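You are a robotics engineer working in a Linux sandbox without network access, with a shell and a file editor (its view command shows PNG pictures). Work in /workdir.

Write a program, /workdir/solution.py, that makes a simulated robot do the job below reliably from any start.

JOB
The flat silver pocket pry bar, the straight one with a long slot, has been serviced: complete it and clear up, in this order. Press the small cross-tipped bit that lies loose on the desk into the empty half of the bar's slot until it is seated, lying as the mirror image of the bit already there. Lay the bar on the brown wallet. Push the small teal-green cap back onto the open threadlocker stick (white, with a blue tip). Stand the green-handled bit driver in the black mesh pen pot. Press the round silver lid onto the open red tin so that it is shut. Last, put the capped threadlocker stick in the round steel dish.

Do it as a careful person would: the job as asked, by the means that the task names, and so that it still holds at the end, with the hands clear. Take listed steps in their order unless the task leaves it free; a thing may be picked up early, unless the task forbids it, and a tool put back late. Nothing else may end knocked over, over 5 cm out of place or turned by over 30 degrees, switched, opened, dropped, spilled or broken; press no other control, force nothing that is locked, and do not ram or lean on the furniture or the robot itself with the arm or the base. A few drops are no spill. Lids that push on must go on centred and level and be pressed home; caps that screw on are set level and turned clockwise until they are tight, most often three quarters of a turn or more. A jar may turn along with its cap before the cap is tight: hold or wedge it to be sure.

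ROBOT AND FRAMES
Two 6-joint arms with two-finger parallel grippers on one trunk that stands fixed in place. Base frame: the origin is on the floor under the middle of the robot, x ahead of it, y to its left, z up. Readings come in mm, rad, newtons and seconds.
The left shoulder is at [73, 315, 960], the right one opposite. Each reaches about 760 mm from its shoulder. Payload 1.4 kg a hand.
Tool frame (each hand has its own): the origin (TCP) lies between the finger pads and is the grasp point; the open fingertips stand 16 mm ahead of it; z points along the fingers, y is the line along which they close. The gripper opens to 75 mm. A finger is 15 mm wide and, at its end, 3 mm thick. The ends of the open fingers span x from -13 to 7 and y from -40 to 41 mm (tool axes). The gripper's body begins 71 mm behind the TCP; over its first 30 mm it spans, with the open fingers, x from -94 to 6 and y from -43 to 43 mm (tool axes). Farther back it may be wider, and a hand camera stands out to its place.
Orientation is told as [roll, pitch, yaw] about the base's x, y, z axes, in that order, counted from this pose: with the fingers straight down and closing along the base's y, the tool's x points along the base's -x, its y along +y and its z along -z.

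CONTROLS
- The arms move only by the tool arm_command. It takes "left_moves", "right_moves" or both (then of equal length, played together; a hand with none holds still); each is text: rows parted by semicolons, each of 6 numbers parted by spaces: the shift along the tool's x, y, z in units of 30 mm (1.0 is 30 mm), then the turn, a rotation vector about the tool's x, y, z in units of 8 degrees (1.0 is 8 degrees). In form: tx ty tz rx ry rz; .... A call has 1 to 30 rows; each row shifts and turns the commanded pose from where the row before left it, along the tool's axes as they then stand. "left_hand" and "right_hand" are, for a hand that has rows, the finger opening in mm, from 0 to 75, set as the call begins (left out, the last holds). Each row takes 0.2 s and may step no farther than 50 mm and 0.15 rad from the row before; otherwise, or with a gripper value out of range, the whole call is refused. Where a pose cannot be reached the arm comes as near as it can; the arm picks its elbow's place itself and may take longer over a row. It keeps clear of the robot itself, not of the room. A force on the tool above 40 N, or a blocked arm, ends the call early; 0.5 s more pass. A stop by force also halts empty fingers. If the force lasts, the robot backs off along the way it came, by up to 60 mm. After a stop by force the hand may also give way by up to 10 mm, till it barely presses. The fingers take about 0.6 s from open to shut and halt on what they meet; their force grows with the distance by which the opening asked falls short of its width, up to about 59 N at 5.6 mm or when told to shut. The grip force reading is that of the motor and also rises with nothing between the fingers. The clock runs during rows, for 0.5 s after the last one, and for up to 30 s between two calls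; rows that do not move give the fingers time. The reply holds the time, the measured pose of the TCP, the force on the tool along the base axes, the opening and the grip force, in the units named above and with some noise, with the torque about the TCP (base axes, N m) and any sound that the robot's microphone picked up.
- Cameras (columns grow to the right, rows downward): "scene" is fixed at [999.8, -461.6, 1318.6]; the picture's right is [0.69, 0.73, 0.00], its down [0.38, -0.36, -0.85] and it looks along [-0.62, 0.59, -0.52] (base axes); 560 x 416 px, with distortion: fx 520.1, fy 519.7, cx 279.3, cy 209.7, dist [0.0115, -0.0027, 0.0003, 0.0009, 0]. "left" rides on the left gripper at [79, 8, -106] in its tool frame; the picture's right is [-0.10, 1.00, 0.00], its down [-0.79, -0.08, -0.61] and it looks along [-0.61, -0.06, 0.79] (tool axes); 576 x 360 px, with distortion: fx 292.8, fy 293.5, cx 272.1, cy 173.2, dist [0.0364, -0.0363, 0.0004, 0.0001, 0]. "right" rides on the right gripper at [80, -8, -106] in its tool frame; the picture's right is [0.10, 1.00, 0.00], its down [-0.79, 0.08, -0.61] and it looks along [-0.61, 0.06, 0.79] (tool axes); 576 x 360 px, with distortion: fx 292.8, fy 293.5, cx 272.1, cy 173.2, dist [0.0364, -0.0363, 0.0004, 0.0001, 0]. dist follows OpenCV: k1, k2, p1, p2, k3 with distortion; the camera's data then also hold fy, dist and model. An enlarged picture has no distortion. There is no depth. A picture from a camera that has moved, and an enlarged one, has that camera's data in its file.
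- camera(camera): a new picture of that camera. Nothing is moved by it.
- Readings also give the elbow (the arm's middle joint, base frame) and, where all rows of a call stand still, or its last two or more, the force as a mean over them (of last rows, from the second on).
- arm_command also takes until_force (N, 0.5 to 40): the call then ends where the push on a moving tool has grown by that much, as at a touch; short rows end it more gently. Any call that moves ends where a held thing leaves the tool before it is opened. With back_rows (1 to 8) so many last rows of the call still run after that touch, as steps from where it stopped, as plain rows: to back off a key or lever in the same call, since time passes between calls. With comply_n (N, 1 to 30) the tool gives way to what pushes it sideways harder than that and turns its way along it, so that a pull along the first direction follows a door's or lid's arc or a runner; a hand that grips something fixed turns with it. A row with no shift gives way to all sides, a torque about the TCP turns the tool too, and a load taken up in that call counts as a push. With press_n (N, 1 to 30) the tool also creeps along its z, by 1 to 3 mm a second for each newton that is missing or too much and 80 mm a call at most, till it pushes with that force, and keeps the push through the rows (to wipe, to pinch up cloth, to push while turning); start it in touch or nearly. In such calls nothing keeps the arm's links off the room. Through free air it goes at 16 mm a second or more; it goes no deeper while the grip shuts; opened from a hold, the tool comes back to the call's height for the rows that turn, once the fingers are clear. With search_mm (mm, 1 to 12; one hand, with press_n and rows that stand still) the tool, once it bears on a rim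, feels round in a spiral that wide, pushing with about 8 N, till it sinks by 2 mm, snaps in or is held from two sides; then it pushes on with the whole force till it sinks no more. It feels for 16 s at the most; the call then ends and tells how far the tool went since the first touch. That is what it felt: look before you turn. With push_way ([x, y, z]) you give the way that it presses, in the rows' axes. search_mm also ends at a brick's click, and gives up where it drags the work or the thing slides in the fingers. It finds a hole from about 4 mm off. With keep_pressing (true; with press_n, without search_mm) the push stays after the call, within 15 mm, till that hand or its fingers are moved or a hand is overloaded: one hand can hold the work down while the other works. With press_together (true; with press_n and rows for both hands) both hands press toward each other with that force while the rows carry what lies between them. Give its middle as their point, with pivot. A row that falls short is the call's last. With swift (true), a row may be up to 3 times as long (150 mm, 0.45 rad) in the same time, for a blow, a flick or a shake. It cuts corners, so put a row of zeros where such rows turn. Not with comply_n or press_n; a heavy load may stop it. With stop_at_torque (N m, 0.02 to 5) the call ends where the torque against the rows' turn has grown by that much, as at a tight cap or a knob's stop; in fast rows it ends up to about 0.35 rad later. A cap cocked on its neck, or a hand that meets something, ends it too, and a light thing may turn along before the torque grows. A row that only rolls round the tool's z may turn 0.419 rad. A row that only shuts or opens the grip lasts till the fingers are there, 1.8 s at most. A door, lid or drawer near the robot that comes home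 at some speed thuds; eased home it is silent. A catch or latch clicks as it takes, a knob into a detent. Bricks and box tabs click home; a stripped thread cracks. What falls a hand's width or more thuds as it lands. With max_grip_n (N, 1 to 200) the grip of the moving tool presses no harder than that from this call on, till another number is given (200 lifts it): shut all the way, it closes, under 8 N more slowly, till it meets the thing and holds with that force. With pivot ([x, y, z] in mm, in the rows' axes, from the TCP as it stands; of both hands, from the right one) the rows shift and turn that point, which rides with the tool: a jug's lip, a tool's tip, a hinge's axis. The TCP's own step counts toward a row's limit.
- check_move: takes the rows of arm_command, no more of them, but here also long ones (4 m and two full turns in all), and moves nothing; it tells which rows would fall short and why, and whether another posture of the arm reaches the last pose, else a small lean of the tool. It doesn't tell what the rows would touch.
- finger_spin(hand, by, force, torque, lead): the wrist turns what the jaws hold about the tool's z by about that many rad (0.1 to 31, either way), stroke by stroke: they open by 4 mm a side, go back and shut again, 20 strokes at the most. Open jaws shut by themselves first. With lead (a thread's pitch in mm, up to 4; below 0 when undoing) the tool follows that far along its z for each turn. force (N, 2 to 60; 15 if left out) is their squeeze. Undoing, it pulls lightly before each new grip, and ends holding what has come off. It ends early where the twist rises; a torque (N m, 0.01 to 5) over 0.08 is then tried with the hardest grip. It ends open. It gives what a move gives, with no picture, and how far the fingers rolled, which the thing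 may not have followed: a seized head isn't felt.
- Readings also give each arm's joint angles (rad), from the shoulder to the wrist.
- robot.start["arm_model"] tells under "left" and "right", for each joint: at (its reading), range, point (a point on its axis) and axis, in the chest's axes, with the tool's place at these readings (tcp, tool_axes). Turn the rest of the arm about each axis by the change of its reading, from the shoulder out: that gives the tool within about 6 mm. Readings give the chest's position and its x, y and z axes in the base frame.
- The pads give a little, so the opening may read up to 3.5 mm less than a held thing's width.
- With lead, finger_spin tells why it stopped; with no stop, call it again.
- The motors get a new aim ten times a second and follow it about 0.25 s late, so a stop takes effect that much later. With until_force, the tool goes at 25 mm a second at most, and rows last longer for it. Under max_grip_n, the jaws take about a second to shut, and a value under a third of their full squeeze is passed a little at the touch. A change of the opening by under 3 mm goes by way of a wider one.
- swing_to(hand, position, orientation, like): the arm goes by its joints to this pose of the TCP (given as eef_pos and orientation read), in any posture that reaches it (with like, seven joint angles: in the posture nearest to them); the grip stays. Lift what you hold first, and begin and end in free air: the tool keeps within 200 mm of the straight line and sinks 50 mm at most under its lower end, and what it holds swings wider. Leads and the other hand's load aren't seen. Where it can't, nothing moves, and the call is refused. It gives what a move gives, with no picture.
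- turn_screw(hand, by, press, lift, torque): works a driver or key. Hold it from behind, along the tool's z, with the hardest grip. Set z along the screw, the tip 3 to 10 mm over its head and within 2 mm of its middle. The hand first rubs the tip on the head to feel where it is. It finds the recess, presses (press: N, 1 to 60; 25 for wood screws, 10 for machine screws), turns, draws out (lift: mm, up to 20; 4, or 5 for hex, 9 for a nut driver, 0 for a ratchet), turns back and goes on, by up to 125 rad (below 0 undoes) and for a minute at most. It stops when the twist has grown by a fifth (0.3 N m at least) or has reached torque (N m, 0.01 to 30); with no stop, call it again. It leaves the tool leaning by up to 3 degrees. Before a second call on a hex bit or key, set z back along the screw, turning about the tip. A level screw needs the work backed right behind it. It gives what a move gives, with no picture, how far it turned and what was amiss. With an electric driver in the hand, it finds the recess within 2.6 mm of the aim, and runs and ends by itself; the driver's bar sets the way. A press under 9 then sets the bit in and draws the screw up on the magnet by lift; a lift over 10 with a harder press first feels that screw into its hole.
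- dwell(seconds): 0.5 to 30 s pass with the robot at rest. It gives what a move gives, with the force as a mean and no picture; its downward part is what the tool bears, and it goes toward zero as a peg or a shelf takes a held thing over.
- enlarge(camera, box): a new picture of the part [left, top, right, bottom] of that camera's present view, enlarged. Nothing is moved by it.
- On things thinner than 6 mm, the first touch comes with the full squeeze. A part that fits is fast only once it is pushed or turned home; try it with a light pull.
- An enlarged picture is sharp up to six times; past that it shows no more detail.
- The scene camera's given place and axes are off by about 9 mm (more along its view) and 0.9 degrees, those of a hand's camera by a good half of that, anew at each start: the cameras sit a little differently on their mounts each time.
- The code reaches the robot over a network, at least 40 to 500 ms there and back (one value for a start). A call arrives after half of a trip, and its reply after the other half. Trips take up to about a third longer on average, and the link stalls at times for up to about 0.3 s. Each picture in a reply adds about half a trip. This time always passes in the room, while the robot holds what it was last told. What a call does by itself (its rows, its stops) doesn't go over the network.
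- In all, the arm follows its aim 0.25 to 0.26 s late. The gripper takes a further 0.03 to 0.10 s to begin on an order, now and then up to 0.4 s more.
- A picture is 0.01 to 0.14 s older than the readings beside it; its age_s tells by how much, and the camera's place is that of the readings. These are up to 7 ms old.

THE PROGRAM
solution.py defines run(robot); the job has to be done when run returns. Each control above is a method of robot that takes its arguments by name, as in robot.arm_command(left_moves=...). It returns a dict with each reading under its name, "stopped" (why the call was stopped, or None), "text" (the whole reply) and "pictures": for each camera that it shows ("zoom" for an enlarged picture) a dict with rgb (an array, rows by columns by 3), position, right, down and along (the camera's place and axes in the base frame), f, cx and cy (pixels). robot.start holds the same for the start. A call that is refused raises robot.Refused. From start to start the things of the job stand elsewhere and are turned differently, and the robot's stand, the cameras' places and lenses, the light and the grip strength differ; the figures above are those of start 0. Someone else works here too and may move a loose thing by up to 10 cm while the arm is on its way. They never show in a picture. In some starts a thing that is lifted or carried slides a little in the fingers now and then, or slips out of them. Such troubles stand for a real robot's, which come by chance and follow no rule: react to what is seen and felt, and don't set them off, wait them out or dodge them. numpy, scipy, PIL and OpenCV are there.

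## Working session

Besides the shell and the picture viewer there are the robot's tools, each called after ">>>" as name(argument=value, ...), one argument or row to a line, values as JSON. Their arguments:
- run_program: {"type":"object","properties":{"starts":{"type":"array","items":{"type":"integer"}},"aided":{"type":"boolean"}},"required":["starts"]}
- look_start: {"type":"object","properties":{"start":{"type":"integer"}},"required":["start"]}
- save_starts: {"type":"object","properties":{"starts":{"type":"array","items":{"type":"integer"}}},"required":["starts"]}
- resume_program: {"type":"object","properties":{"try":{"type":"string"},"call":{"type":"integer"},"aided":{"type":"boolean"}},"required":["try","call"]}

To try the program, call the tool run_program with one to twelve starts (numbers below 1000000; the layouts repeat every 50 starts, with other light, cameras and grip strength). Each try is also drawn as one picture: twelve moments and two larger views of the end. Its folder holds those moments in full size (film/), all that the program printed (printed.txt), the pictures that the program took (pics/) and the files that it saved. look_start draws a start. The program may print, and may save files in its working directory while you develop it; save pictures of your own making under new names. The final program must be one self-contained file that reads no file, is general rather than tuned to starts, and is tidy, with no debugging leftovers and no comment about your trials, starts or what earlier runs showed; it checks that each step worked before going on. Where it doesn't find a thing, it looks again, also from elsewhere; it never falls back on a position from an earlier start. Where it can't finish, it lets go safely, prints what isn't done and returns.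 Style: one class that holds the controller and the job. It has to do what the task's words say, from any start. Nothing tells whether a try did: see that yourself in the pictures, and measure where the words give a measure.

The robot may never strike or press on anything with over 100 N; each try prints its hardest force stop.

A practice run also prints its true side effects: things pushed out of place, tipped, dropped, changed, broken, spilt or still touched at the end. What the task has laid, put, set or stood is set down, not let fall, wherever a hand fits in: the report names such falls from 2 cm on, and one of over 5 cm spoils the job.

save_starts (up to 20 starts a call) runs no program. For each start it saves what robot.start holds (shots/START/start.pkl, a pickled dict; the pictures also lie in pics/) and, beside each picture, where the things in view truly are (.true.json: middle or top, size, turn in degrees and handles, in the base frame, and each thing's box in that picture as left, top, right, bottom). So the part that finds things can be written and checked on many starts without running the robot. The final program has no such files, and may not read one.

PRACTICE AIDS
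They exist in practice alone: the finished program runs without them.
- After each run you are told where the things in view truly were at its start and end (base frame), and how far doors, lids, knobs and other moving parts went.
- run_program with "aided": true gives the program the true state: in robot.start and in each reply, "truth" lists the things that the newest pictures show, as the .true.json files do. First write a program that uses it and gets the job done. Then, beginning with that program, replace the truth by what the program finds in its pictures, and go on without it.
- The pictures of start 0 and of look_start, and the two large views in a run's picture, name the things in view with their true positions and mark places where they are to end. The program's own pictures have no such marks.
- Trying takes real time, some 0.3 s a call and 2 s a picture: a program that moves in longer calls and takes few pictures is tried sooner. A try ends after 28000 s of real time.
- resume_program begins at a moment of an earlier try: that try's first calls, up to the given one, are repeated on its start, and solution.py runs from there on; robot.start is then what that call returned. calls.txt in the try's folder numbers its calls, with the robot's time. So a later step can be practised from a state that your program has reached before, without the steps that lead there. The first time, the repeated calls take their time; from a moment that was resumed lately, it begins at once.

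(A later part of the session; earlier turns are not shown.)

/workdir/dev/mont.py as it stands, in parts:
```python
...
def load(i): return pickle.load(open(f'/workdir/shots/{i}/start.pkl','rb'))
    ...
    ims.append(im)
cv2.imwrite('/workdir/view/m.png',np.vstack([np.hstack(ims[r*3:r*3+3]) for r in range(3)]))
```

View /workdir/view/lay.png

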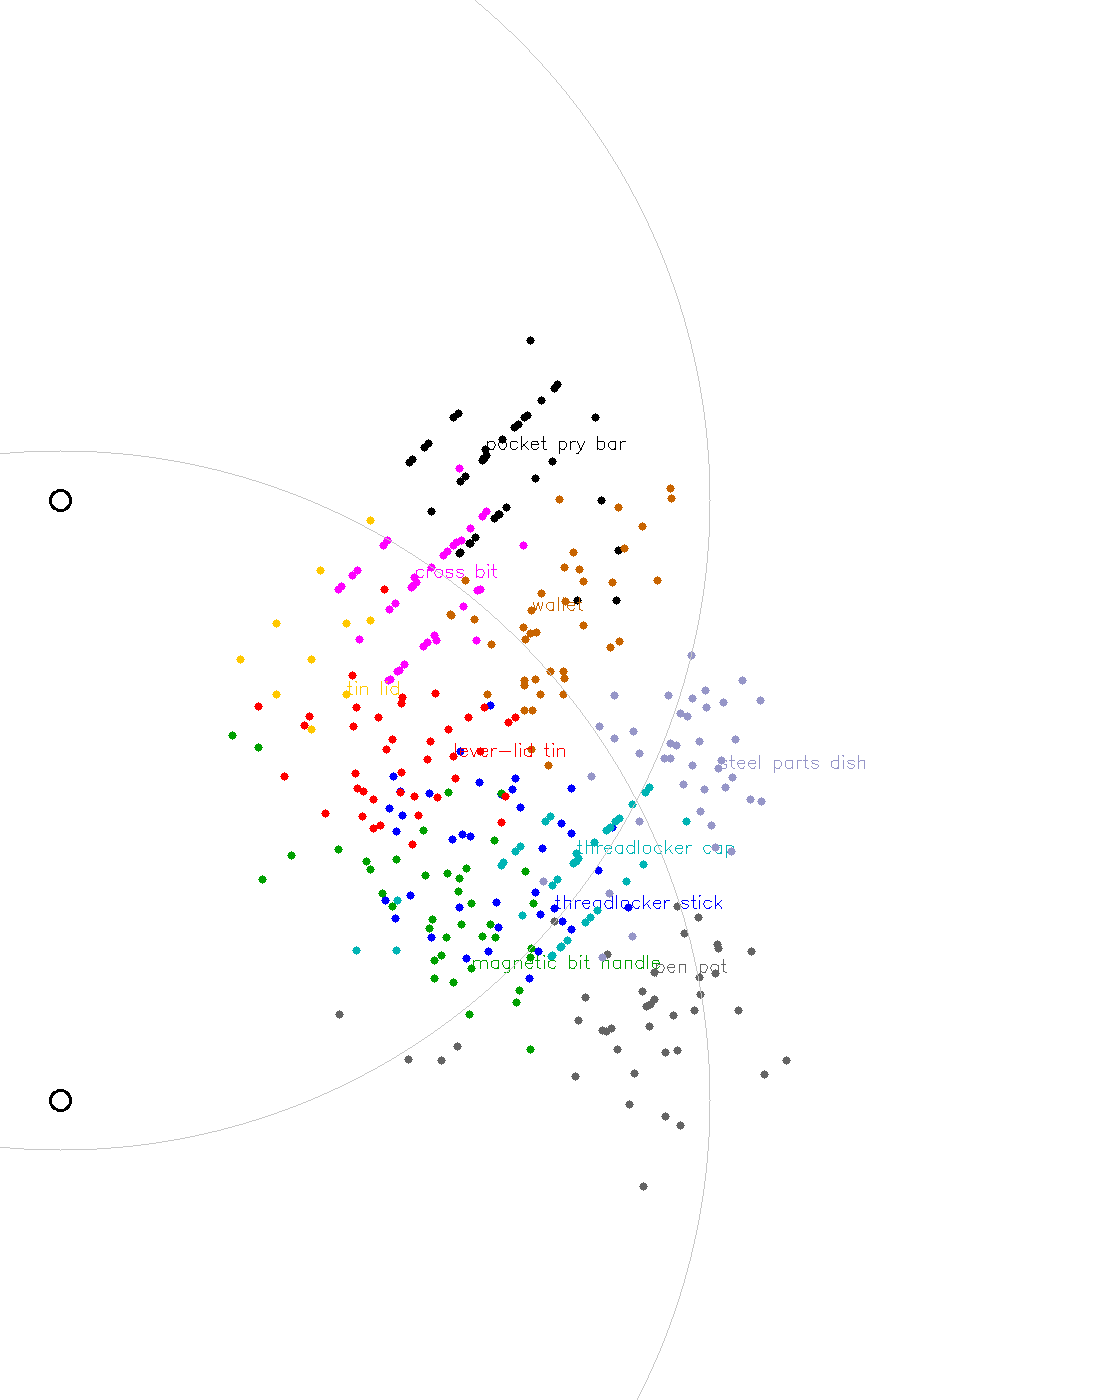

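```bash
cd /workdir; cat > solution.py <<'E'
import numpy as np, cv2, os, pickle, time
from scipy.spatial.transform import Rotation as Rot
R0=np.diag([-1.,1,-1])
def rot(o): return Rot.from_euler('xyz',o).as_matrix()@R0
def proj(p,X):
    d=np.array(X)-p['position']; z=d@p['along']
    return np.array([p['cx']+p['f']*(d@p['right'])/z,p['cy']+p['f']*(d@p['down'])/z]),z
def run(robot):
    print(os.getcwd(), os.listdir('.'), os.path.exists('/workdir/dev'))
    s=robot.start
    print(s.keys())
    T={t['name']:t for t in s['truth']} if isinstance(s['truth'],list) else s['truth']
    print(T.keys())
    p=s['pictures']['scene']
    for n in ['pocket pry bar','cross bit','threadlocker stick','threadlocker cap','magnetic bit handle','lever-lid tin','tin lid']:
        if n not in T: continue
        c,z=proj(p,T[n]['centre'])
        r=robot.enlarge(camera='scene',box=[int(c[0]-46),int(c[1]-35),int(c[0]+46),int(c[1]+35)])
        print(n,r['text'],{k:(v if k!='rgb' else v.shape) for k,v in r['pictures']['zoom'].items()})
    for i in range(3):
        t=time.time()
        r=robot.arm_command(left_moves='0 0 0 0 0 0')
        print(r['text'],r['pictures'].keys(),time.time()-t)
    for m in ['0 0 -1 0 0 0','0 0 1 0 0 0','0 0 0 0 0 0','0 0.1 0 0 0 0','0 0.1 0 0 0 0','0 0.1 0 0 0 0','0 -0.1 0 0 0 0','0 -0.1 0 0 0 0','0 -0.1 0 0 0 0']:
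        r=robot.arm_command(left_moves=m)
        print(m,r['clock'],r['left_eef_pos'],r['left_orientation'],r['left_wrist_force'],r['left_joint angles'])
    print(r.keys())
    print(robot.check_move(left_moves='-15 0 0 0 0 0'))
    print(robot.dwell(seconds=1))
E
```

```text
(no output)
```

>>> run_program(
  starts=[6],
  aided=true,
)

```text
start 6: the program ran to its end; ended at 16 s after 20 calls; force stops 0; side effects: none; picture: runs/003_start6/film.png
truly, at the start (base frame, mm): pocket pry bar middle [601.0, 300.0, 764.0], turned -92.0 degrees; wallet middle [524.0, 115.0, 769.0], turned -126.0 degrees; threadlocker stick middle [402.0, -15.0, 794.0], turned -95.0 degrees; magnetic bit handle middle [258.0, 53.0, 771.0], turned -68.0 degrees; pen pot middle [441.0, -260.0, 809.0], turned 34.0 degrees; lever-lid tin middle [378.0, 83.0, 789.0], turned 71.0 degrees; steel parts dish middle [543.0, -81.0, 781.0], turned -15.0 degrees; tin lid middle [370.0, 280.0, 764.0], turned -90.0 degrees; cross bit middle [461.0, 260.0, 763.0], turned -90.0 degrees; right cross screw middle [579.0, -288.0, 777.0], turned -84.0 degrees; left cross screw middle [576.0, -264.0, 777.0], turned -84.0 degrees; left slotted screw middle [581.0, -312.0, 777.0], turned -84.0 degrees; screw test block middle [580.0, -300.0, 770.0], turned -84.0 degrees; right slotted screw middle [584.0, -336.0, 777.0], turned -84.0 degrees; pry bar cover plate middle [601.0, 312.0, 768.0], turned -92.0 degrees; flat bit middle [601.0, 311.0, 766.0], turned -92.0 degrees
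truly, at the end (base frame, mm): pocket pry bar middle [601.0, 300.0, 764.0], turned -92.0 degrees; wallet middle [524.0, 115.0, 769.0], turned -126.0 degrees; threadlocker stick middle [402.0, -15.0, 794.0], turned -95.0 degrees; magnetic bit handle middle [258.0, 53.0, 771.0], turned -68.0 degrees; pen pot middle [441.0, -260.0, 809.0], turned 34.0 degrees; lever-lid tin middle [378.0, 83.0, 789.0], turned 71.0 degrees; steel parts dish middle [543.0, -81.0, 781.0], turned -15.0 degrees; tin lid middle [370.0, 280.0, 764.0], turned -90.0 degrees; cross bit middle [461.0, 260.0, 763.0], turned -90.0 degrees; right cross screw middle [579.0, -288.0, 777.0], turned -84.0 degrees; left cross screw middle [576.0, -264.0, 777.0], turned -84.0 degrees; left slotted screw middle [581.0, -312.0, 777.0], turned -84.0 degrees; screw test block middle [580.0, -300.0, 770.0], turned -84.0 degrees; right slotted screw middle [584.0, -336.0, 777.0], turned -84.0 degrees; pry bar cover plate middle [601.0, 312.0, 768.0], turned -92.0 degrees; flat bit middle [601.0, 311.0, 766.0], turned -92.0 degrees
, 1.634, 1.038, 1.578, -0.005], 'right_elbow': [198.8, -298.3, 1195.7], 'chest position': [0.0, 0.1, 960.0], 'chest axes': [[1.0, 0.0, 0.0], [0.0, 1.0, 0.0], [0.0, 0.0, 1.0]], 'truth': [{'name': 'pocket pry bar', 'centre': [601.0, 300.0, 764.0], 'size': [156.0, 18.0, 7.0], 'yaw': -92.0, 'tilt': 0, 'foot_top_z': [760.0, 767.0]}, {'name': 'wallet', 'centre': [524.0, 115.0, 769.0], 'size': [110.0, 92.0, 18.0], 'yaw': -126.0, 'tilt': 0, 'foot_top_z': [760.0, 778.0]}, {'name': 'threadlocker stick', 'centre': [402.0, -15.0, 794.0], 'size': [20.0, 20.0, 68.0], 'yaw': -95.0, 'tilt': 0, 'foot_top_z': [760.0, 828.0]}, {'name': 'magnetic bit handle', 'centre': [258.0, 53.0, 771.0], 'size': [122.0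, 26.0, 23.0], 'yaw': -68.0, 'tilt': 0, 'foot_top_z': [760.0, 783.0]}, {'name': 'pen pot', 'centre': [441.0, -260.0, 809.0], 'size': [80.0, 80.0, 98.0], 'yaw': 34.0, 'tilt': 0, 'foot_top_z': [760.0, 858.0]}, {'name': 'lever-lid tin', 'centre': [378.0, 83.0, 789.0], 'size': [75.0, 73.0, 58.0], 'yaw': 71.0, 'tilt': 0, 'foot_top_z': [760.0, 817.0]}, {'name': 'steel parts dish', 'centre': [543.0, -81.0, 781.0], 'size': [150.0, 146.0, 42.0], 'yaw': -15.0, 'tilt': 0, 'foot_top_z': [760.0, 802.0]}, {'name': 'tin lid', 'centre': [370.0, 280.0, 764.0], 'size': [70.0, 68.0, 7.0], 'yaw': -90.0, 'tilt': 0, 'foot_top_z': [760.0, 767.0]}, {'name': 'cross bit', 'centre': [461.0, 260.0, 763.0], 'size': [25.0, 7.0, 6.0], 'yaw': -90.0, 'tilt': 0, 'foot_top_z': [760.0, 766.0]}, {'name': 'right cross screw', 'centre': [579.0, -288.0, 777.0], 'size': [8.0, 8.0, 11.0], 'yaw': -84.0, 'tilt': 0, 'foot_top_z': [772.0, 783.0]}, {'name': 'left cross screw', 'centre': [576.0, -264.0, 777.0], 'size': [8.0, 8.0, 11.0], 'yaw': -84.0, 'tilt': 0, 'foot_top_z': [772.0, 783.0]}, {'name': 'left slotted screw', 'centre': [581.0, -312.0, 777.0], 'size': [8.0, 8.0, 11.0], 'yaw': -84.0, 'tilt': 0, 'foot_top_z': [772.0, 783.0]}, {'name': 'screw test block', 'centre': [580.0, -300.0, 770.0], 'size': [110.0, 50.0, 20.0], 'yaw': -84.0, 'tilt': 0, 'foot_top_z': [760.0, 780.0]}, {'name': 'right slotted screw', 'centre': [584.0, -336.0, 777.0], 'size': [8.0, 8.0, 11.0], 'yaw': -84.0, 'tilt': 0, 'foot_top_z': [772.0, 783.0]}, {'name': 'pry bar cover plate', 'centre': [601.0, 312.0, 768.0], 'size': [132.0, 18.0, 2.0], 'yaw': -92.0, 'tilt': 0, 'foot_top_z': [767.0, 770.0]}, {'name': 'flat bit', 'centre': [601.0, 311.0, 766.0], 'size': [25.0, 7.0, 6.0], 'yaw': -92.0, 'tilt': 0, 'foot_top_z': [762.0, 769.0]}], 'pictures':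 {}}
```

```bash
cd /workdir/runs/003_start6; ls -R . | head -70; cut -c1-420 printed.txt | grep -v '^right_\|^chest' | head -120; cat calls.txt | head -5
```

```text
.:
calls.txt
film
film.png
pics
printed.txt
solution.py

./film:
00_0s.png
01_0s.png
02_6s.png
03_6s.png
04_6s.png
05_6s.png
06_12s.png
07_12s.png
08_12s.png
09_12s.png
10_16s.png
11_16s.png

./pics:
000_left.json
000_left.png
000_right.json
000_right.png
000_scene.json
000_scene.png
001_zoom.json
001_zoom.png
002_zoom.json
002_zoom.png
003_zoom.json
003_zoom.png
004_zoom.json
004_zoom.png
005_zoom.json
005_zoom.png
006_zoom.json
006_zoom.png
/workdir/runs/003_start6 ['.link', 'solution.py', 'printed.txt', 'pics'] True
dict_keys(['stopped', 'text', 'clock', 'left_eef_pos', 'left_orientation', 'left_wrist_force', 'left_torque', 'left_width', 'left_grasp_force', 'left_joint angles', 'left_elbow', 'right_eef_pos', 'right_orientation', 'right_wrist_force', 'right_torque', 'right_width', 'right_grasp_force', 'right_joint angles', 'right_elbow', 'chest position', 'chest axes', 'truth', 'pictures', 'arm_model'])
dict_keys(['pocket pry bar', 'wallet', 'threadlocker stick', 'magnetic bit handle', 'pen pot', 'lever-lid tin', 'steel parts dish', 'tin lid', 'cross bit', 'right cross screw', 'left cross screw', 'left slotted screw', 'screw test block', 'right slotted screw', 'pry bar cover plate', 'flat bit'])
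pocket pry bar 5.92 times; it has an f, cx and cy of its own {'position': array([ 961.6,  604.3, 1252.2]), 'right': array([-0.7754,  0.6315,  0.    ]), 'down': array([ 0.3072,  0.3772, -0.8737]), 'along': array([-0.5517, -0.6775, -0.4864]), 'f': 2577.5, 'cx': -66.4, 'cy': -592.7, 'age_s': 0.101, 'rgb': (414, 560, 3)}
cross bit 5.91 times; it has an f, cx and cy of its own {'position': array([ 961.6,  604.3, 1252.2]), 'right': array([-0.7754,  0.6315,  0.    ]), 'down': array([ 0.3072,  0.3772, -0.8737]), 'along': array([-0.5517, -0.6775, -0.4864]), 'f': 2574.6, 'cx': -302.1, 'cy': -284.9, 'age_s': 0.107, 'rgb': (414, 560, 3)}
threadlocker stick 5.90 times; it has an f, cx and cy of its own {'position': array([ 961.6,  604.3, 1252.2]), 'right': array([-0.7754,  0.6315,  0.    ]), 'down': array([ 0.3072,  0.3772, -0.8737]), 'along': array([-0.5517, -0.6775, -0.4864]), 'f': 2571.6, 'cx': 169.5, 'cy': 222.6, 'age_s': 0.101, 'rgb': (414, 560, 3)}
magnetic bit handle 5.91 times; it has an f, cx and cy of its own {'position': array([ 961.6,  604.3, 1252.2]), 'right': array([-0.7754,  0.6315,  0.    ]), 'down': array([ 0.3072,  0.3772, -0.8737]), 'along': array([-0.5517, -0.6775, -0.4864]), 'f': 2574.6, 'cx': -225.8, 'cy': 216.7, 'age_s': 0.118, 'rgb': (414, 560, 3)}
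lever-lid tin 5.90 times; it has an f, cx and cy of its own {'position': array([ 961.6,  604.3, 1252.2]), 'right': array([-0.7754,  0.6315,  0.    ]), 'down': array([ 0.3072,  0.3772, -0.8737]), 'along': array([-0.5517, -0.6775, -0.4864]), 'f': 2571.6, 'cx': -66.3, 'cy': 128.1, 'age_s': 0.108, 'rgb': (414, 560, 3)}
tin lid 5.91 times; it has an f, cx and cy of its own {'position': array([ 961.6,  604.3, 1252.2]), 'right': array([-0.7754,  0.6315,  0.    ]), 'down': array([ 0.3072,  0.3772, -0.8737]), 'along': array([-0.5517, -0.6775, -0.4864]), 'f': 2574.6, 'cx': -549.0, 'cy': -190.3, 'age_s': 0.105, 'rgb': (414, 560, 3)}
clock: 3.0
left_eef_pos: [399.4, 300.3, 884.8]
left_orientation: [0.011, -0.01, -0.011]
left_wrist_force: [0.4, -0.3, -0.2]
left_mean force: [-0.04, -0.4, -0.08]
left_torque: [-0.02, 0.0, 0.01]
left_width: 74.7
left_grasp_force: 0.0
left_joint angles: [0.005, 0.466, 0.0, 1.628, 1.037, 1.581, -0.005]
left_elbow: [195.1, 301.0, 1193.9]
left joints allow a turn about the tool's z of: [2.094, -2.094]
clock: 4.0
left_eef_pos: [399.4, 300.3, 884.8]
left_orientation: [0.011, -0.01, -0.011]
left_wrist_force: [0.3, 0.4, 0.5]
left_mean force: [-0.34, 0.0, 0.14]
left_torque: [-0.03, -0.01, 0.01]
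left_width: 74.7
left_grasp_force: 0.1
left_joint angles: [0.005, 0.466, 0.0, 1.628, 1.037, 1.581, -0.005]
left_elbow: [195.1, 301.0, 1193.9]
left joints allow a turn about the tool's z of: [2.094, -2.094]
clock: 5.0
left_eef_pos: [399.4, 300.3, 884.8]
left_orientation: [0.011, -0.01, -0.011]
left_wrist_force: [0.2, -0.3, -0.2]
left_mean force: [-0.3, 0.02, 0.2]
left_torque: [0.03, -0.01, -0.01]
left_width: 74.7
left_grasp_force: 0.0
left_joint angles: [0.005, 0.466, 0.0, 1.628, 1.037, 1.581, -0.005]
left_elbow: [195.1, 301.0, 1193.9]
left joints allow a turn about the tool's z of: [2.094, -2.094]
0 0 -1 0 0 0 5.9 [397.2, 300.2, 908.7] [0.011, 0.007, -0.009] [0.0, -0.1, -3.2] [0.005, 0.452, 0.0, 1.553, 1.143, 1.581, -0.005]
0 0 1 0 0 0 6.9 [401.9, 300.3, 889.3] [0.01, -0.024, -0.009] [1.8, -0.1, 2.2] [0.003, 0.456, 0.0, 1.621, 1.038, 1.581, -0.005]
0 0 0 0 0 0 8.0 [401.6, 300.3, 889.2] [0.01, -0.024, -0.009] [1.1, 0.3, 2.8] [0.003, 0.457, 0.0, 1.621, 1.04, 1.581, -0.005]
0 0.1 0 0 0 0 8.9 [401.3, 302.1, 888.5] [0.011, -0.021, -0.009] [-1.6, -0.5, 1.7] [0.0, 0.459, 0.0, 1.621, 1.04, 1.581, -0.009]
0 0.1 0 0 0 0 9.8 [401.2, 305.4, 888.7] [0.011, -0.021, -0.007] [-1.4, -0.5, 1.4] [-0.009, 0.459, 0.0, 1.621, 1.04, 1.581, -0.016]
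0 0.1 0 0 0 0 10.8 [401.3, 308.1, 888.6] [0.011, -0.021, -0.007] [0.4, -1.5, 0.7] [-0.016, 0.459, 0.0, 1.621, 1.04, 1.581, -0.023]
0 -0.1 0 0 0 0 11.8 [400.6, 306.8, 888.1] [0.011, -0.019, -0.011] [0.2, -0.2, 1.7] [-0.012, 0.459, 0.0, 1.623, 1.04, 1.581, -0.021]
0 -0.1 0 0 0 0 12.7 [400.5, 305.5, 888.0] [0.011, -0.019, -0.009] [0.5, 0.4, 1.3] [-0.009, 0.459, 0.0, 1.623, 1.04, 1.581, -0.019]
0 -0.1 0 0 0 0 13.6 [400.4, 301.9, 888.0] [0.011, -0.019, -0.011] [-0.3, 0.7, 0.9] [0.0, 0.459, 0.0, 1.623, 1.04, 1.581, -0.01]
dict_keys(['stopped', 'text', 'clock', 'left_eef_pos', 'left_orientation', 'left_wrist_force', 'left_torque', 'left_width', 'left_grasp_force', 'left_joint angles', 'left_elbow', 'right_eef_pos', 'right_orientation', 'right_wrist_force', 'right_torque', 'right_width', 'right_grasp_force', 'right_joint angles', 'right_elbow', "left joints allow a turn about the tool's z of", 'chest position', 'chest axes', 'truth', 'p
{'stopped': None, 'text': 'left hand would fall short: row 1 (row 1: joint 4 at its end (1 is at the shoulder); short by 325.0 mm and 0.0 rad; no clear posture reaches the last pose from here)', 'left hand would fall short': 'row 1 (row 1: joint 4 at its end (1 is at the shoulder); short by 325.0 mm and 0.0 rad; no clear posture reaches the last pose from here)', 'truth': [{'name': 'pocket pry bar', 'centre': [601.0,
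{'stopped': None, 'text': 'clock: 15.7\nleft_eef_pos: [400.3, 301.9, 888.0]\nleft_orientation: [0.011, -0.019, -0.011]\nleft_wrist_force: [0.1, 0.0, 1.0]\nleft_mean force: [-0.87, 0.4, 0.76]\nleft_torque: [0.01, -0.01, -0.02]\nleft_width: 74.7\nleft_grasp_force: 0.1\nleft_joint angles: [0.0, 0.459, 0.0, 1.623, 1.04, 1.581, -0.01]\nleft_elbow: [196.0, 299.4, 1193.8]\nright_eef_pos: [397.6, -299.6, 882.7]\nright_orient
1 0.2 s enlarge
2 0.5 s enlarge
3 0.9 s enlarge
4 1.2 s enlarge
5 1.6 s enlarge
```

```bash
cd /workdir; cat > dev/tile.py <<'E'
import sys,cv2,numpy as np
# tile.py cols scale files...
cols=int(sys.argv[1]);sc=float(sys.argv[2]);fs=sys.argv[3:]
ims=[cv2.imread(f) for f in fs]
ims=[cv2.resize(i,None,fx=sc,fy=sc,interpolation=cv2.INTER_AREA if sc<1 else cv2.INTER_CUBIC) for i in ims]
H=max(i.shape[0] for i in ims);W=max(i.shape[1] for i in ims)
rows=-(-len(ims)//cols)
o=np.zeros((H*rows,W*cols,3),np.uint8)
for k,(i,f) in enumerate(zip(ims,fs)):
    y,x=k//cols*H,k%cols*W
    o[y:y+i.shape[0],x:x+i.shape[1]]=i
    p=f.split('/')
    cv2.putText(o,((p[-3][-7:]+' ') if len(p)>2 and p[-2] in('pics','film') else '')+p[-1][:-4],(x+3,y+14),0,0.45,(0,255,255),1)
cv2.imwrite('/workdir/view/m.png',o)
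E
python3 dev/tile.py 3 1 runs/003_start6/pics/*zoom.png
```

```text
(no output)
```

View /workdir/view/m.png

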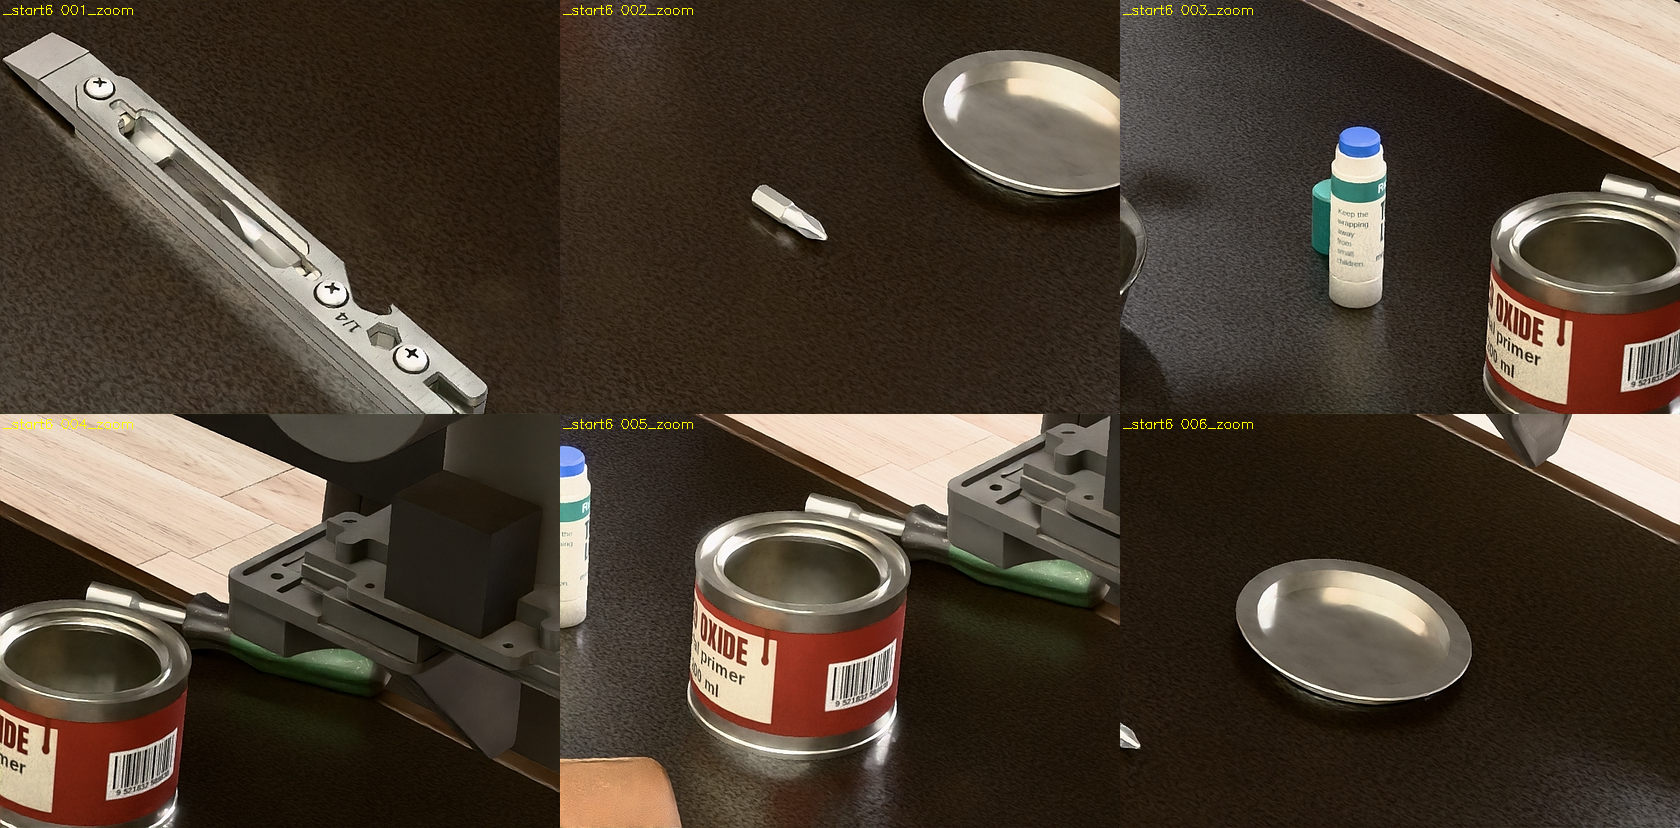

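```bash
cd /workdir; cat > dev/lib.py <<'E'
import numpy as np, cv2, pickle, time, os
from scipy.spatial.transform import Rotation as Rot
R0=np.diag([-1.,1,-1])
J=[0,1,3,4,5,6]
def rv(v): return Rot.from_rotvec(v).as_matrix()
def logR(R): return Rot.from_matrix(R).as_rotvec()
def rot(o): return Rot.from_euler('xyz',o).as_matrix()@R0
def unrot(R): return Rot.from_matrix(R@R0).as_euler('xyz')
def tool(yaw,tilt=0.0):
    """yaw about vertical (deg); tilt>0 points the fingers away from the camera side"""
    return rv([0,0,np.radians(yaw)])@rv([0,-np.radians(tilt),0])@R0
def proj(p,X):
    d=np.array(X,float)-p['position']; z=d@p['along']
    x=(d@p['right'])/z; y=(d@p['down'])/z
    if 'dist' in p:
        k1,k2,p1,p2,_=p['dist']; r2=x*x+y*y; g=1+k1*r2+k2*r2*r2
        x,y=x*g+2*p1*x*y+p2*(r2+2*x*x),y*g+p1*(r2+2*y*y)+2*p2*x*y
    return np.stack([p['cx']+p['f']*x,p['cy']+p.get('fy',p['f'])*y],-1),z
class Kin:
    def __init__(s,start,hand):
        m=start['arm_model'][hand]
        s.at=np.array(m['at'])[J]; s.rng=np.array(m['range'])[J]
        s.pt=np.array(m['point'])[J]+[0,0,960.]; s.ax=np.array(m['axis'])[J]; s.ax/=np.linalg.norm(s.ax,axis=1)[:,None]
        s.tcp=np.array(m['tcp'])+[0,0,960.]; s.R=Rot.from_matrix(np.array(m['tool_axes']).T).as_matrix()
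    def fk(s,q,full=False):
        R=np.eye(3);t=np.zeros(3);P=[];A=[]
        for i in range(6):
            P.append(R@s.pt[i]+t);A.append(R@s.ax[i])
            Ri=cv2.Rodrigues(s.ax[i]*(q[i]-s.at[i]))[0]
            t=R@(s.pt[i]-Ri@s.pt[i])+t;R=R@Ri
        p=R@s.tcp+t
        if full: return p,R@s.R,np.array(P),np.array(A)
        return p,R@s.R
    def jac(s,q):
        p,R,P,A=s.fk(q,True)
        return np.vstack([np.cross(A,p-P).T,A.T])
    def ik(s,p,R,q=None):
        if q is None:
            q=np.array([0,0.8,1.3,0.9,1.57,0.]); d=np.array(p)-s.pt[0]; q[0]=np.arctan2(d[1],d[0])*s.ax[0][2]
        q=q.copy()
        for k in range(60):
            pp,RR,P,A=s.fk(q,True)
            e=np.r_[p-pp,200*cv2.Rodrigues(R@RR.T)[0].ravel()]
            if np.linalg.norm(e)<1e-3: break
            Jm=np.vstack([np.cross(A,pp-P).T,200*A.T])
            dq=np.linalg.solve(Jm.T@Jm+4*np.eye(6),Jm.T@e)
            dq*=min(1,0.4/np.abs(dq).max())
            q=np.clip(q+dq,s.rng[:,0],s.rng[:,1])
        return q,np.linalg.norm(e)
class Dev:
    def __init__(s,robot):
        s.r=robot; s.last=robot.start; s.log=[]
        s.kin={h:Kin(robot.start,h) for h in('left','right')}
        s.cmd={h:s.pose(h) for h in('left','right')}
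        s.T={t['name']:t for t in robot.start.get('truth',[])}
        s.log.append(('start',{},{k:v for k,v in robot.start.items()},None))
    def pose(s,h): return np.array(s.last[h+'_eef_pos']),rot(s.last[h+'_orientation'])
    def q(s,h): return np.array(s.last[h+'_joint angles'])[J]
    def call(s,name,tag=None,**k):
        r=getattr(s.r,name)(**k)
        s.last={**s.last,**r}
        for t in r.get('truth',[]): s.T[t['name']]=t
        s.log.append((name,dict(k,tag=tag),r,{h:(c[0].copy(),c[1].copy()) for h,c in s.cmd.items()}))
        return r
    def path(s,h,poses,width=None,tag=None,**k):
        rows=[];p0,Ra=s.cmd[h]
        for p,R in poses:
            t=np.round(Ra.T@(p-p0)/30,5); w=np.round(logR(Ra.T@R)/np.radians(8),5)
            rows.append(' '.join('%.5f'%v for v in np.r_[t,w])); p0=p0+Ra@t*30; Ra=Ra@rv(w*np.radians(8))
        s.cmd[h]=(p0,Ra)
        for i in range(0,len(rows),30):
            a={h+'_moves':';'.join(rows[i:i+30])}
            if width is not None: a[h+'_hand']=width
            r=s.call('arm_command',tag,**a,**k)
            if r['stopped']: print('STOP',r['stopped']); break
        return r
    def goto(s,h,p,R=None,step=30,hold=0,**k):
        p0,Ra=s.cmd[h]; p=np.array(p,float); R=Ra if R is None else R
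        w=logR(Ra.T@R); n=int(max(1,np.ceil(np.linalg.norm(p-p0)/step),np.ceil(np.linalg.norm(w)/0.12)))
        return s.path(h,[(p0+(p-p0)*i/n,Ra@rv(w*i/n)) for i in range(1,n+1)]+[(p,R)]*hold,**k)
    def gojoint(s,h,p,R,**k):
        K=s.kin[h]; q0,_=K.ik(*s.cmd[h],s.q(h)); q1,e=K.ik(np.array(p,float),R,q0)
        if e>1: print('unreach',p,e)
        n=int(max(1,np.ceil(np.abs(q1-q0).sum()/0.12),np.ceil(np.linalg.norm(p-s.cmd[h][0])/30)))
        return s.path(h,[K.fk(q0+(q1-q0)*i/n) for i in range(1,n+1)],**k)
    def grip(s,h,w,**k): return s.path(h,[s.cmd[h]],width=w,**k)
    def pic(s,c,tag=None): return s.call('camera',tag,camera=c)['pictures'][c]
    def zoom(s,c,box,tag=None): return s.call('enlarge',tag,camera=c,box=[int(b) for b in box])['pictures']['zoom']
    def save(s): pickle.dump(s.log,open('log.pkl','wb'))
E
cat > dev/e1.py <<'E'
from lib import *
def run(robot):
    d=Dev(robot); h='left'
    try:
        bar=np.array(d.T['pocket pry bar']['centre'])
        for w in (40,20,8,0,75):
            d.grip(h,w); d.pic(h,f'w{w}')
            if w in(0,8,20): d.zoom(h,[224,95,320,155],f'w{w}')
        for yaw,tilt,dist in [(0,-37,230),(45,-37,200),(-45,-20,200),(45,0,200),(0,0,200),(-45,0,200),(90,0,200),(-90,0,200),(0,20,250),(0,0,350),(-45,0,350),(-45,20,350)]:
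            R=tool(yaw,tilt)
            view=R@np.array([-0.38,0,0.925]); cam=bar-view*dist
            p=cam-R@[79,8,-106]
            q,e=d.kin[h].ik(p,R)
            print(yaw,tilt,dist,p.round(),q.round(2),round(e,1))
            if e>1 or p[2]<800: continue
            d.gojoint(h,p,R)
            pc=d.pic(h,f'bar {yaw} {tilt}')
            c,z=proj(pc,bar)
            d.zoom(h,np.clip([c[0]-96,c[1]-60,c[0]+96,c[1]+60],0,[576,360,576,360]),'bar')
    finally: d.save()
E
cat > solution.py <<'E'
import sys; sys.path.insert(0,'/workdir/dev')
from e1 import run
E
python3 - <<'E'
import sys; sys.path.insert(0,'/workdir/dev')
from lib import *
s=pickle.load(open('/workdir/shots/0/start.pkl','rb'))
K=Kin(s,'left')
for tilt in (-40,-20,0,15,30,40,50,60,75,90):
    row=[]
    for yaw in (0,30,60,90,110):
        ok=[r for r in range(150,800,10) if K.ik(np.array([60+r,300,770.]),tool(yaw,tilt))[1]<0.5]
        row.append((min(ok),max(ok)) if ok else None)
    print(tilt,row)
E
```

```text
-40 [(150, 300), (150, 320), (150, 390), (150, 500), (150, 570)]
-20 [(150, 400), (150, 410), (150, 460), (150, 520), (150, 550)]
0 [(150, 490), (150, 490), (150, 510), (150, 530), (150, 540)]
15 [(150, 550), (150, 550), (150, 540), (150, 530), (150, 520)]
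30 [(180, 610), (160, 600), (150, 570), (150, 520), (490, 490)]
40 [(230, 650), (200, 640), (150, 590), (180, 520), None]
50 [(270, 690), (230, 670), (150, 600), (290, 500), None]
60 [(310, 720), (250, 690), (170, 620), (460, 480), None]
75 [(450, 750), (160, 720), (250, 640), None, None]
90 [(580, 750), (550, 720), (470, 650), None, None]
```

>>> run_program(
  starts=[5],
  aided=true,
)

```text
start 5: the program ran to its end; ended at 53 s after 43 calls; force stops 0; side effects: none; picture: runs/004_start5/film.png
truly, at the start (base frame, mm): pocket pry bar middle [412.0, 341.0, 764.0], turned -47.0 degrees; wallet middle [491.0, 156.0, 769.0], turned 43.0 degrees; threadlocker stick middle [431.0, -137.0, 794.0], turned -91.0 degrees; magnetic bit handle middle [370.0, -69.0, 771.0], turned 139.0 degrees; pen pot middle [606.0, -231.0, 809.0], turned -53.0 degrees; lever-lid tin middle [309.0, 84.0, 789.0], turned 139.0 degrees; steel parts dish middle [591.0, 24.0, 781.0], turned 42.0 degrees; tip-end screw middle [445.0, 305.0, 767.0], turned -47.0 degrees; pry bar cover plate middle [403.0, 350.0, 768.0], turned -47.0 degrees; flat bit middle [404.0, 349.0, 766.0], turned -47.0 degrees; notch screw middle [387.0, 368.0, 767.0], turned -47.0 degrees; socket-end screw middle [370.0, 386.0, 767.0], turned -47.0 degrees; cross bit middle [341.0, 214.0, 763.0], turned -45.0 degrees; tin lid middle [276.0, 177.0, 764.0], turned -45.0 degrees; threadlocker cap middle [503.0, -62.0, 772.0], turned -45.0 degrees; wristwatch middle [743.0, 474.0, 765.0], turned -48.0 degrees
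truly, at the end (base frame, mm): pocket pry bar middle [412.0, 341.0, 764.0], turned -47.0 degrees; wallet middle [491.0, 156.0, 769.0], turned 43.0 degrees; threadlocker stick middle [431.0, -137.0, 794.0], turned -91.0 degrees; magnetic bit handle middle [370.0, -69.0, 771.0], turned 139.0 degrees; pen pot middle [606.0, -231.0, 809.0], turned -53.0 degrees; lever-lid tin middle [309.0, 84.0, 789.0], turned 139.0 degrees; steel parts dish middle [591.0, 24.0, 781.0], turned 42.0 degrees; socket-end screw middle [370.0, 386.0, 767.0], turned -47.0 degrees; notch screw middle [387.0, 368.0, 767.0], turned -47.0 degrees; pry bar cover plate middle [403.0, 350.0, 768.0], turned -47.0 degrees; flat bit middle [404.0, 349.0, 766.0], turned -47.0 degrees; tip-end screw middle [445.0, 305.0, 767.0], turned -47.0 degrees; cross bit middle [341.0, 214.0, 763.0], turned -45.0 degrees; threadlocker cap middle [503.0, -62.0, 772.0], turned -45.0 degrees; tin lid middle [276.0, 177.0, 764.0], turned -45.0 degrees; vernier calliper middle [6.0, 574.0, 763.0], turned -45.0 degrees
0 -37 230 [470. 333. 854.] [-0.06  1.25  0.54  1.37  1.61 -0.05] 161.0
45 -37 200 [453. 371. 825.] [-0.33  1.31  0.55  1.4   1.3   0.38] 142.5
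-45 -20 200 [427. 314. 837.] [ 0.13  0.87  1.27  1.29  1.78 -0.63] 0.0
45 0 200 [420. 337. 843.] [-0.17  0.58  1.63  0.93  1.57  0.61] 0.0
0 0 200 [415. 333. 843.] [-0.08  0.59  1.61  0.94  1.57 -0.08] 0.0
-45 0 200 [408. 333. 843.] [-0.01  0.52  1.73  0.9   1.57 -0.79] 0.0
90 0 200 [420. 344. 843.] [-0.24  0.49  1.78  0.88  1.57  1.33] 0.0
-90 0 200 [404. 338. 843.] [ 0.02  0.4   1.91  0.83  1.57 -1.55] 0.0
0 20 250 [354. 333. 876.] [-0.12  0.03  2.22  0.55  1.53 -0.11] 0.0
0 0 350 [358. 333. 982.] [-0.1   0.27  1.5   1.36  1.57 -0.1 ] 0.0
-45 0 350 [368. 374. 982.] [-0.12  0.27  1.51  1.36  1.57 -0.91] 0.0
-45 20 350 [318. 424. 950.] [-0.5   0.01  1.91  1.11  1.24 -1.27] 0.0
```

```bash
cd /workdir; ls runs/004_start5/pics/*.png | wc -l; python3 dev/tile.py 3 1 $(ls runs/004_start5/pics/*.png | sed -n '4,15p')
```

```text
31
```

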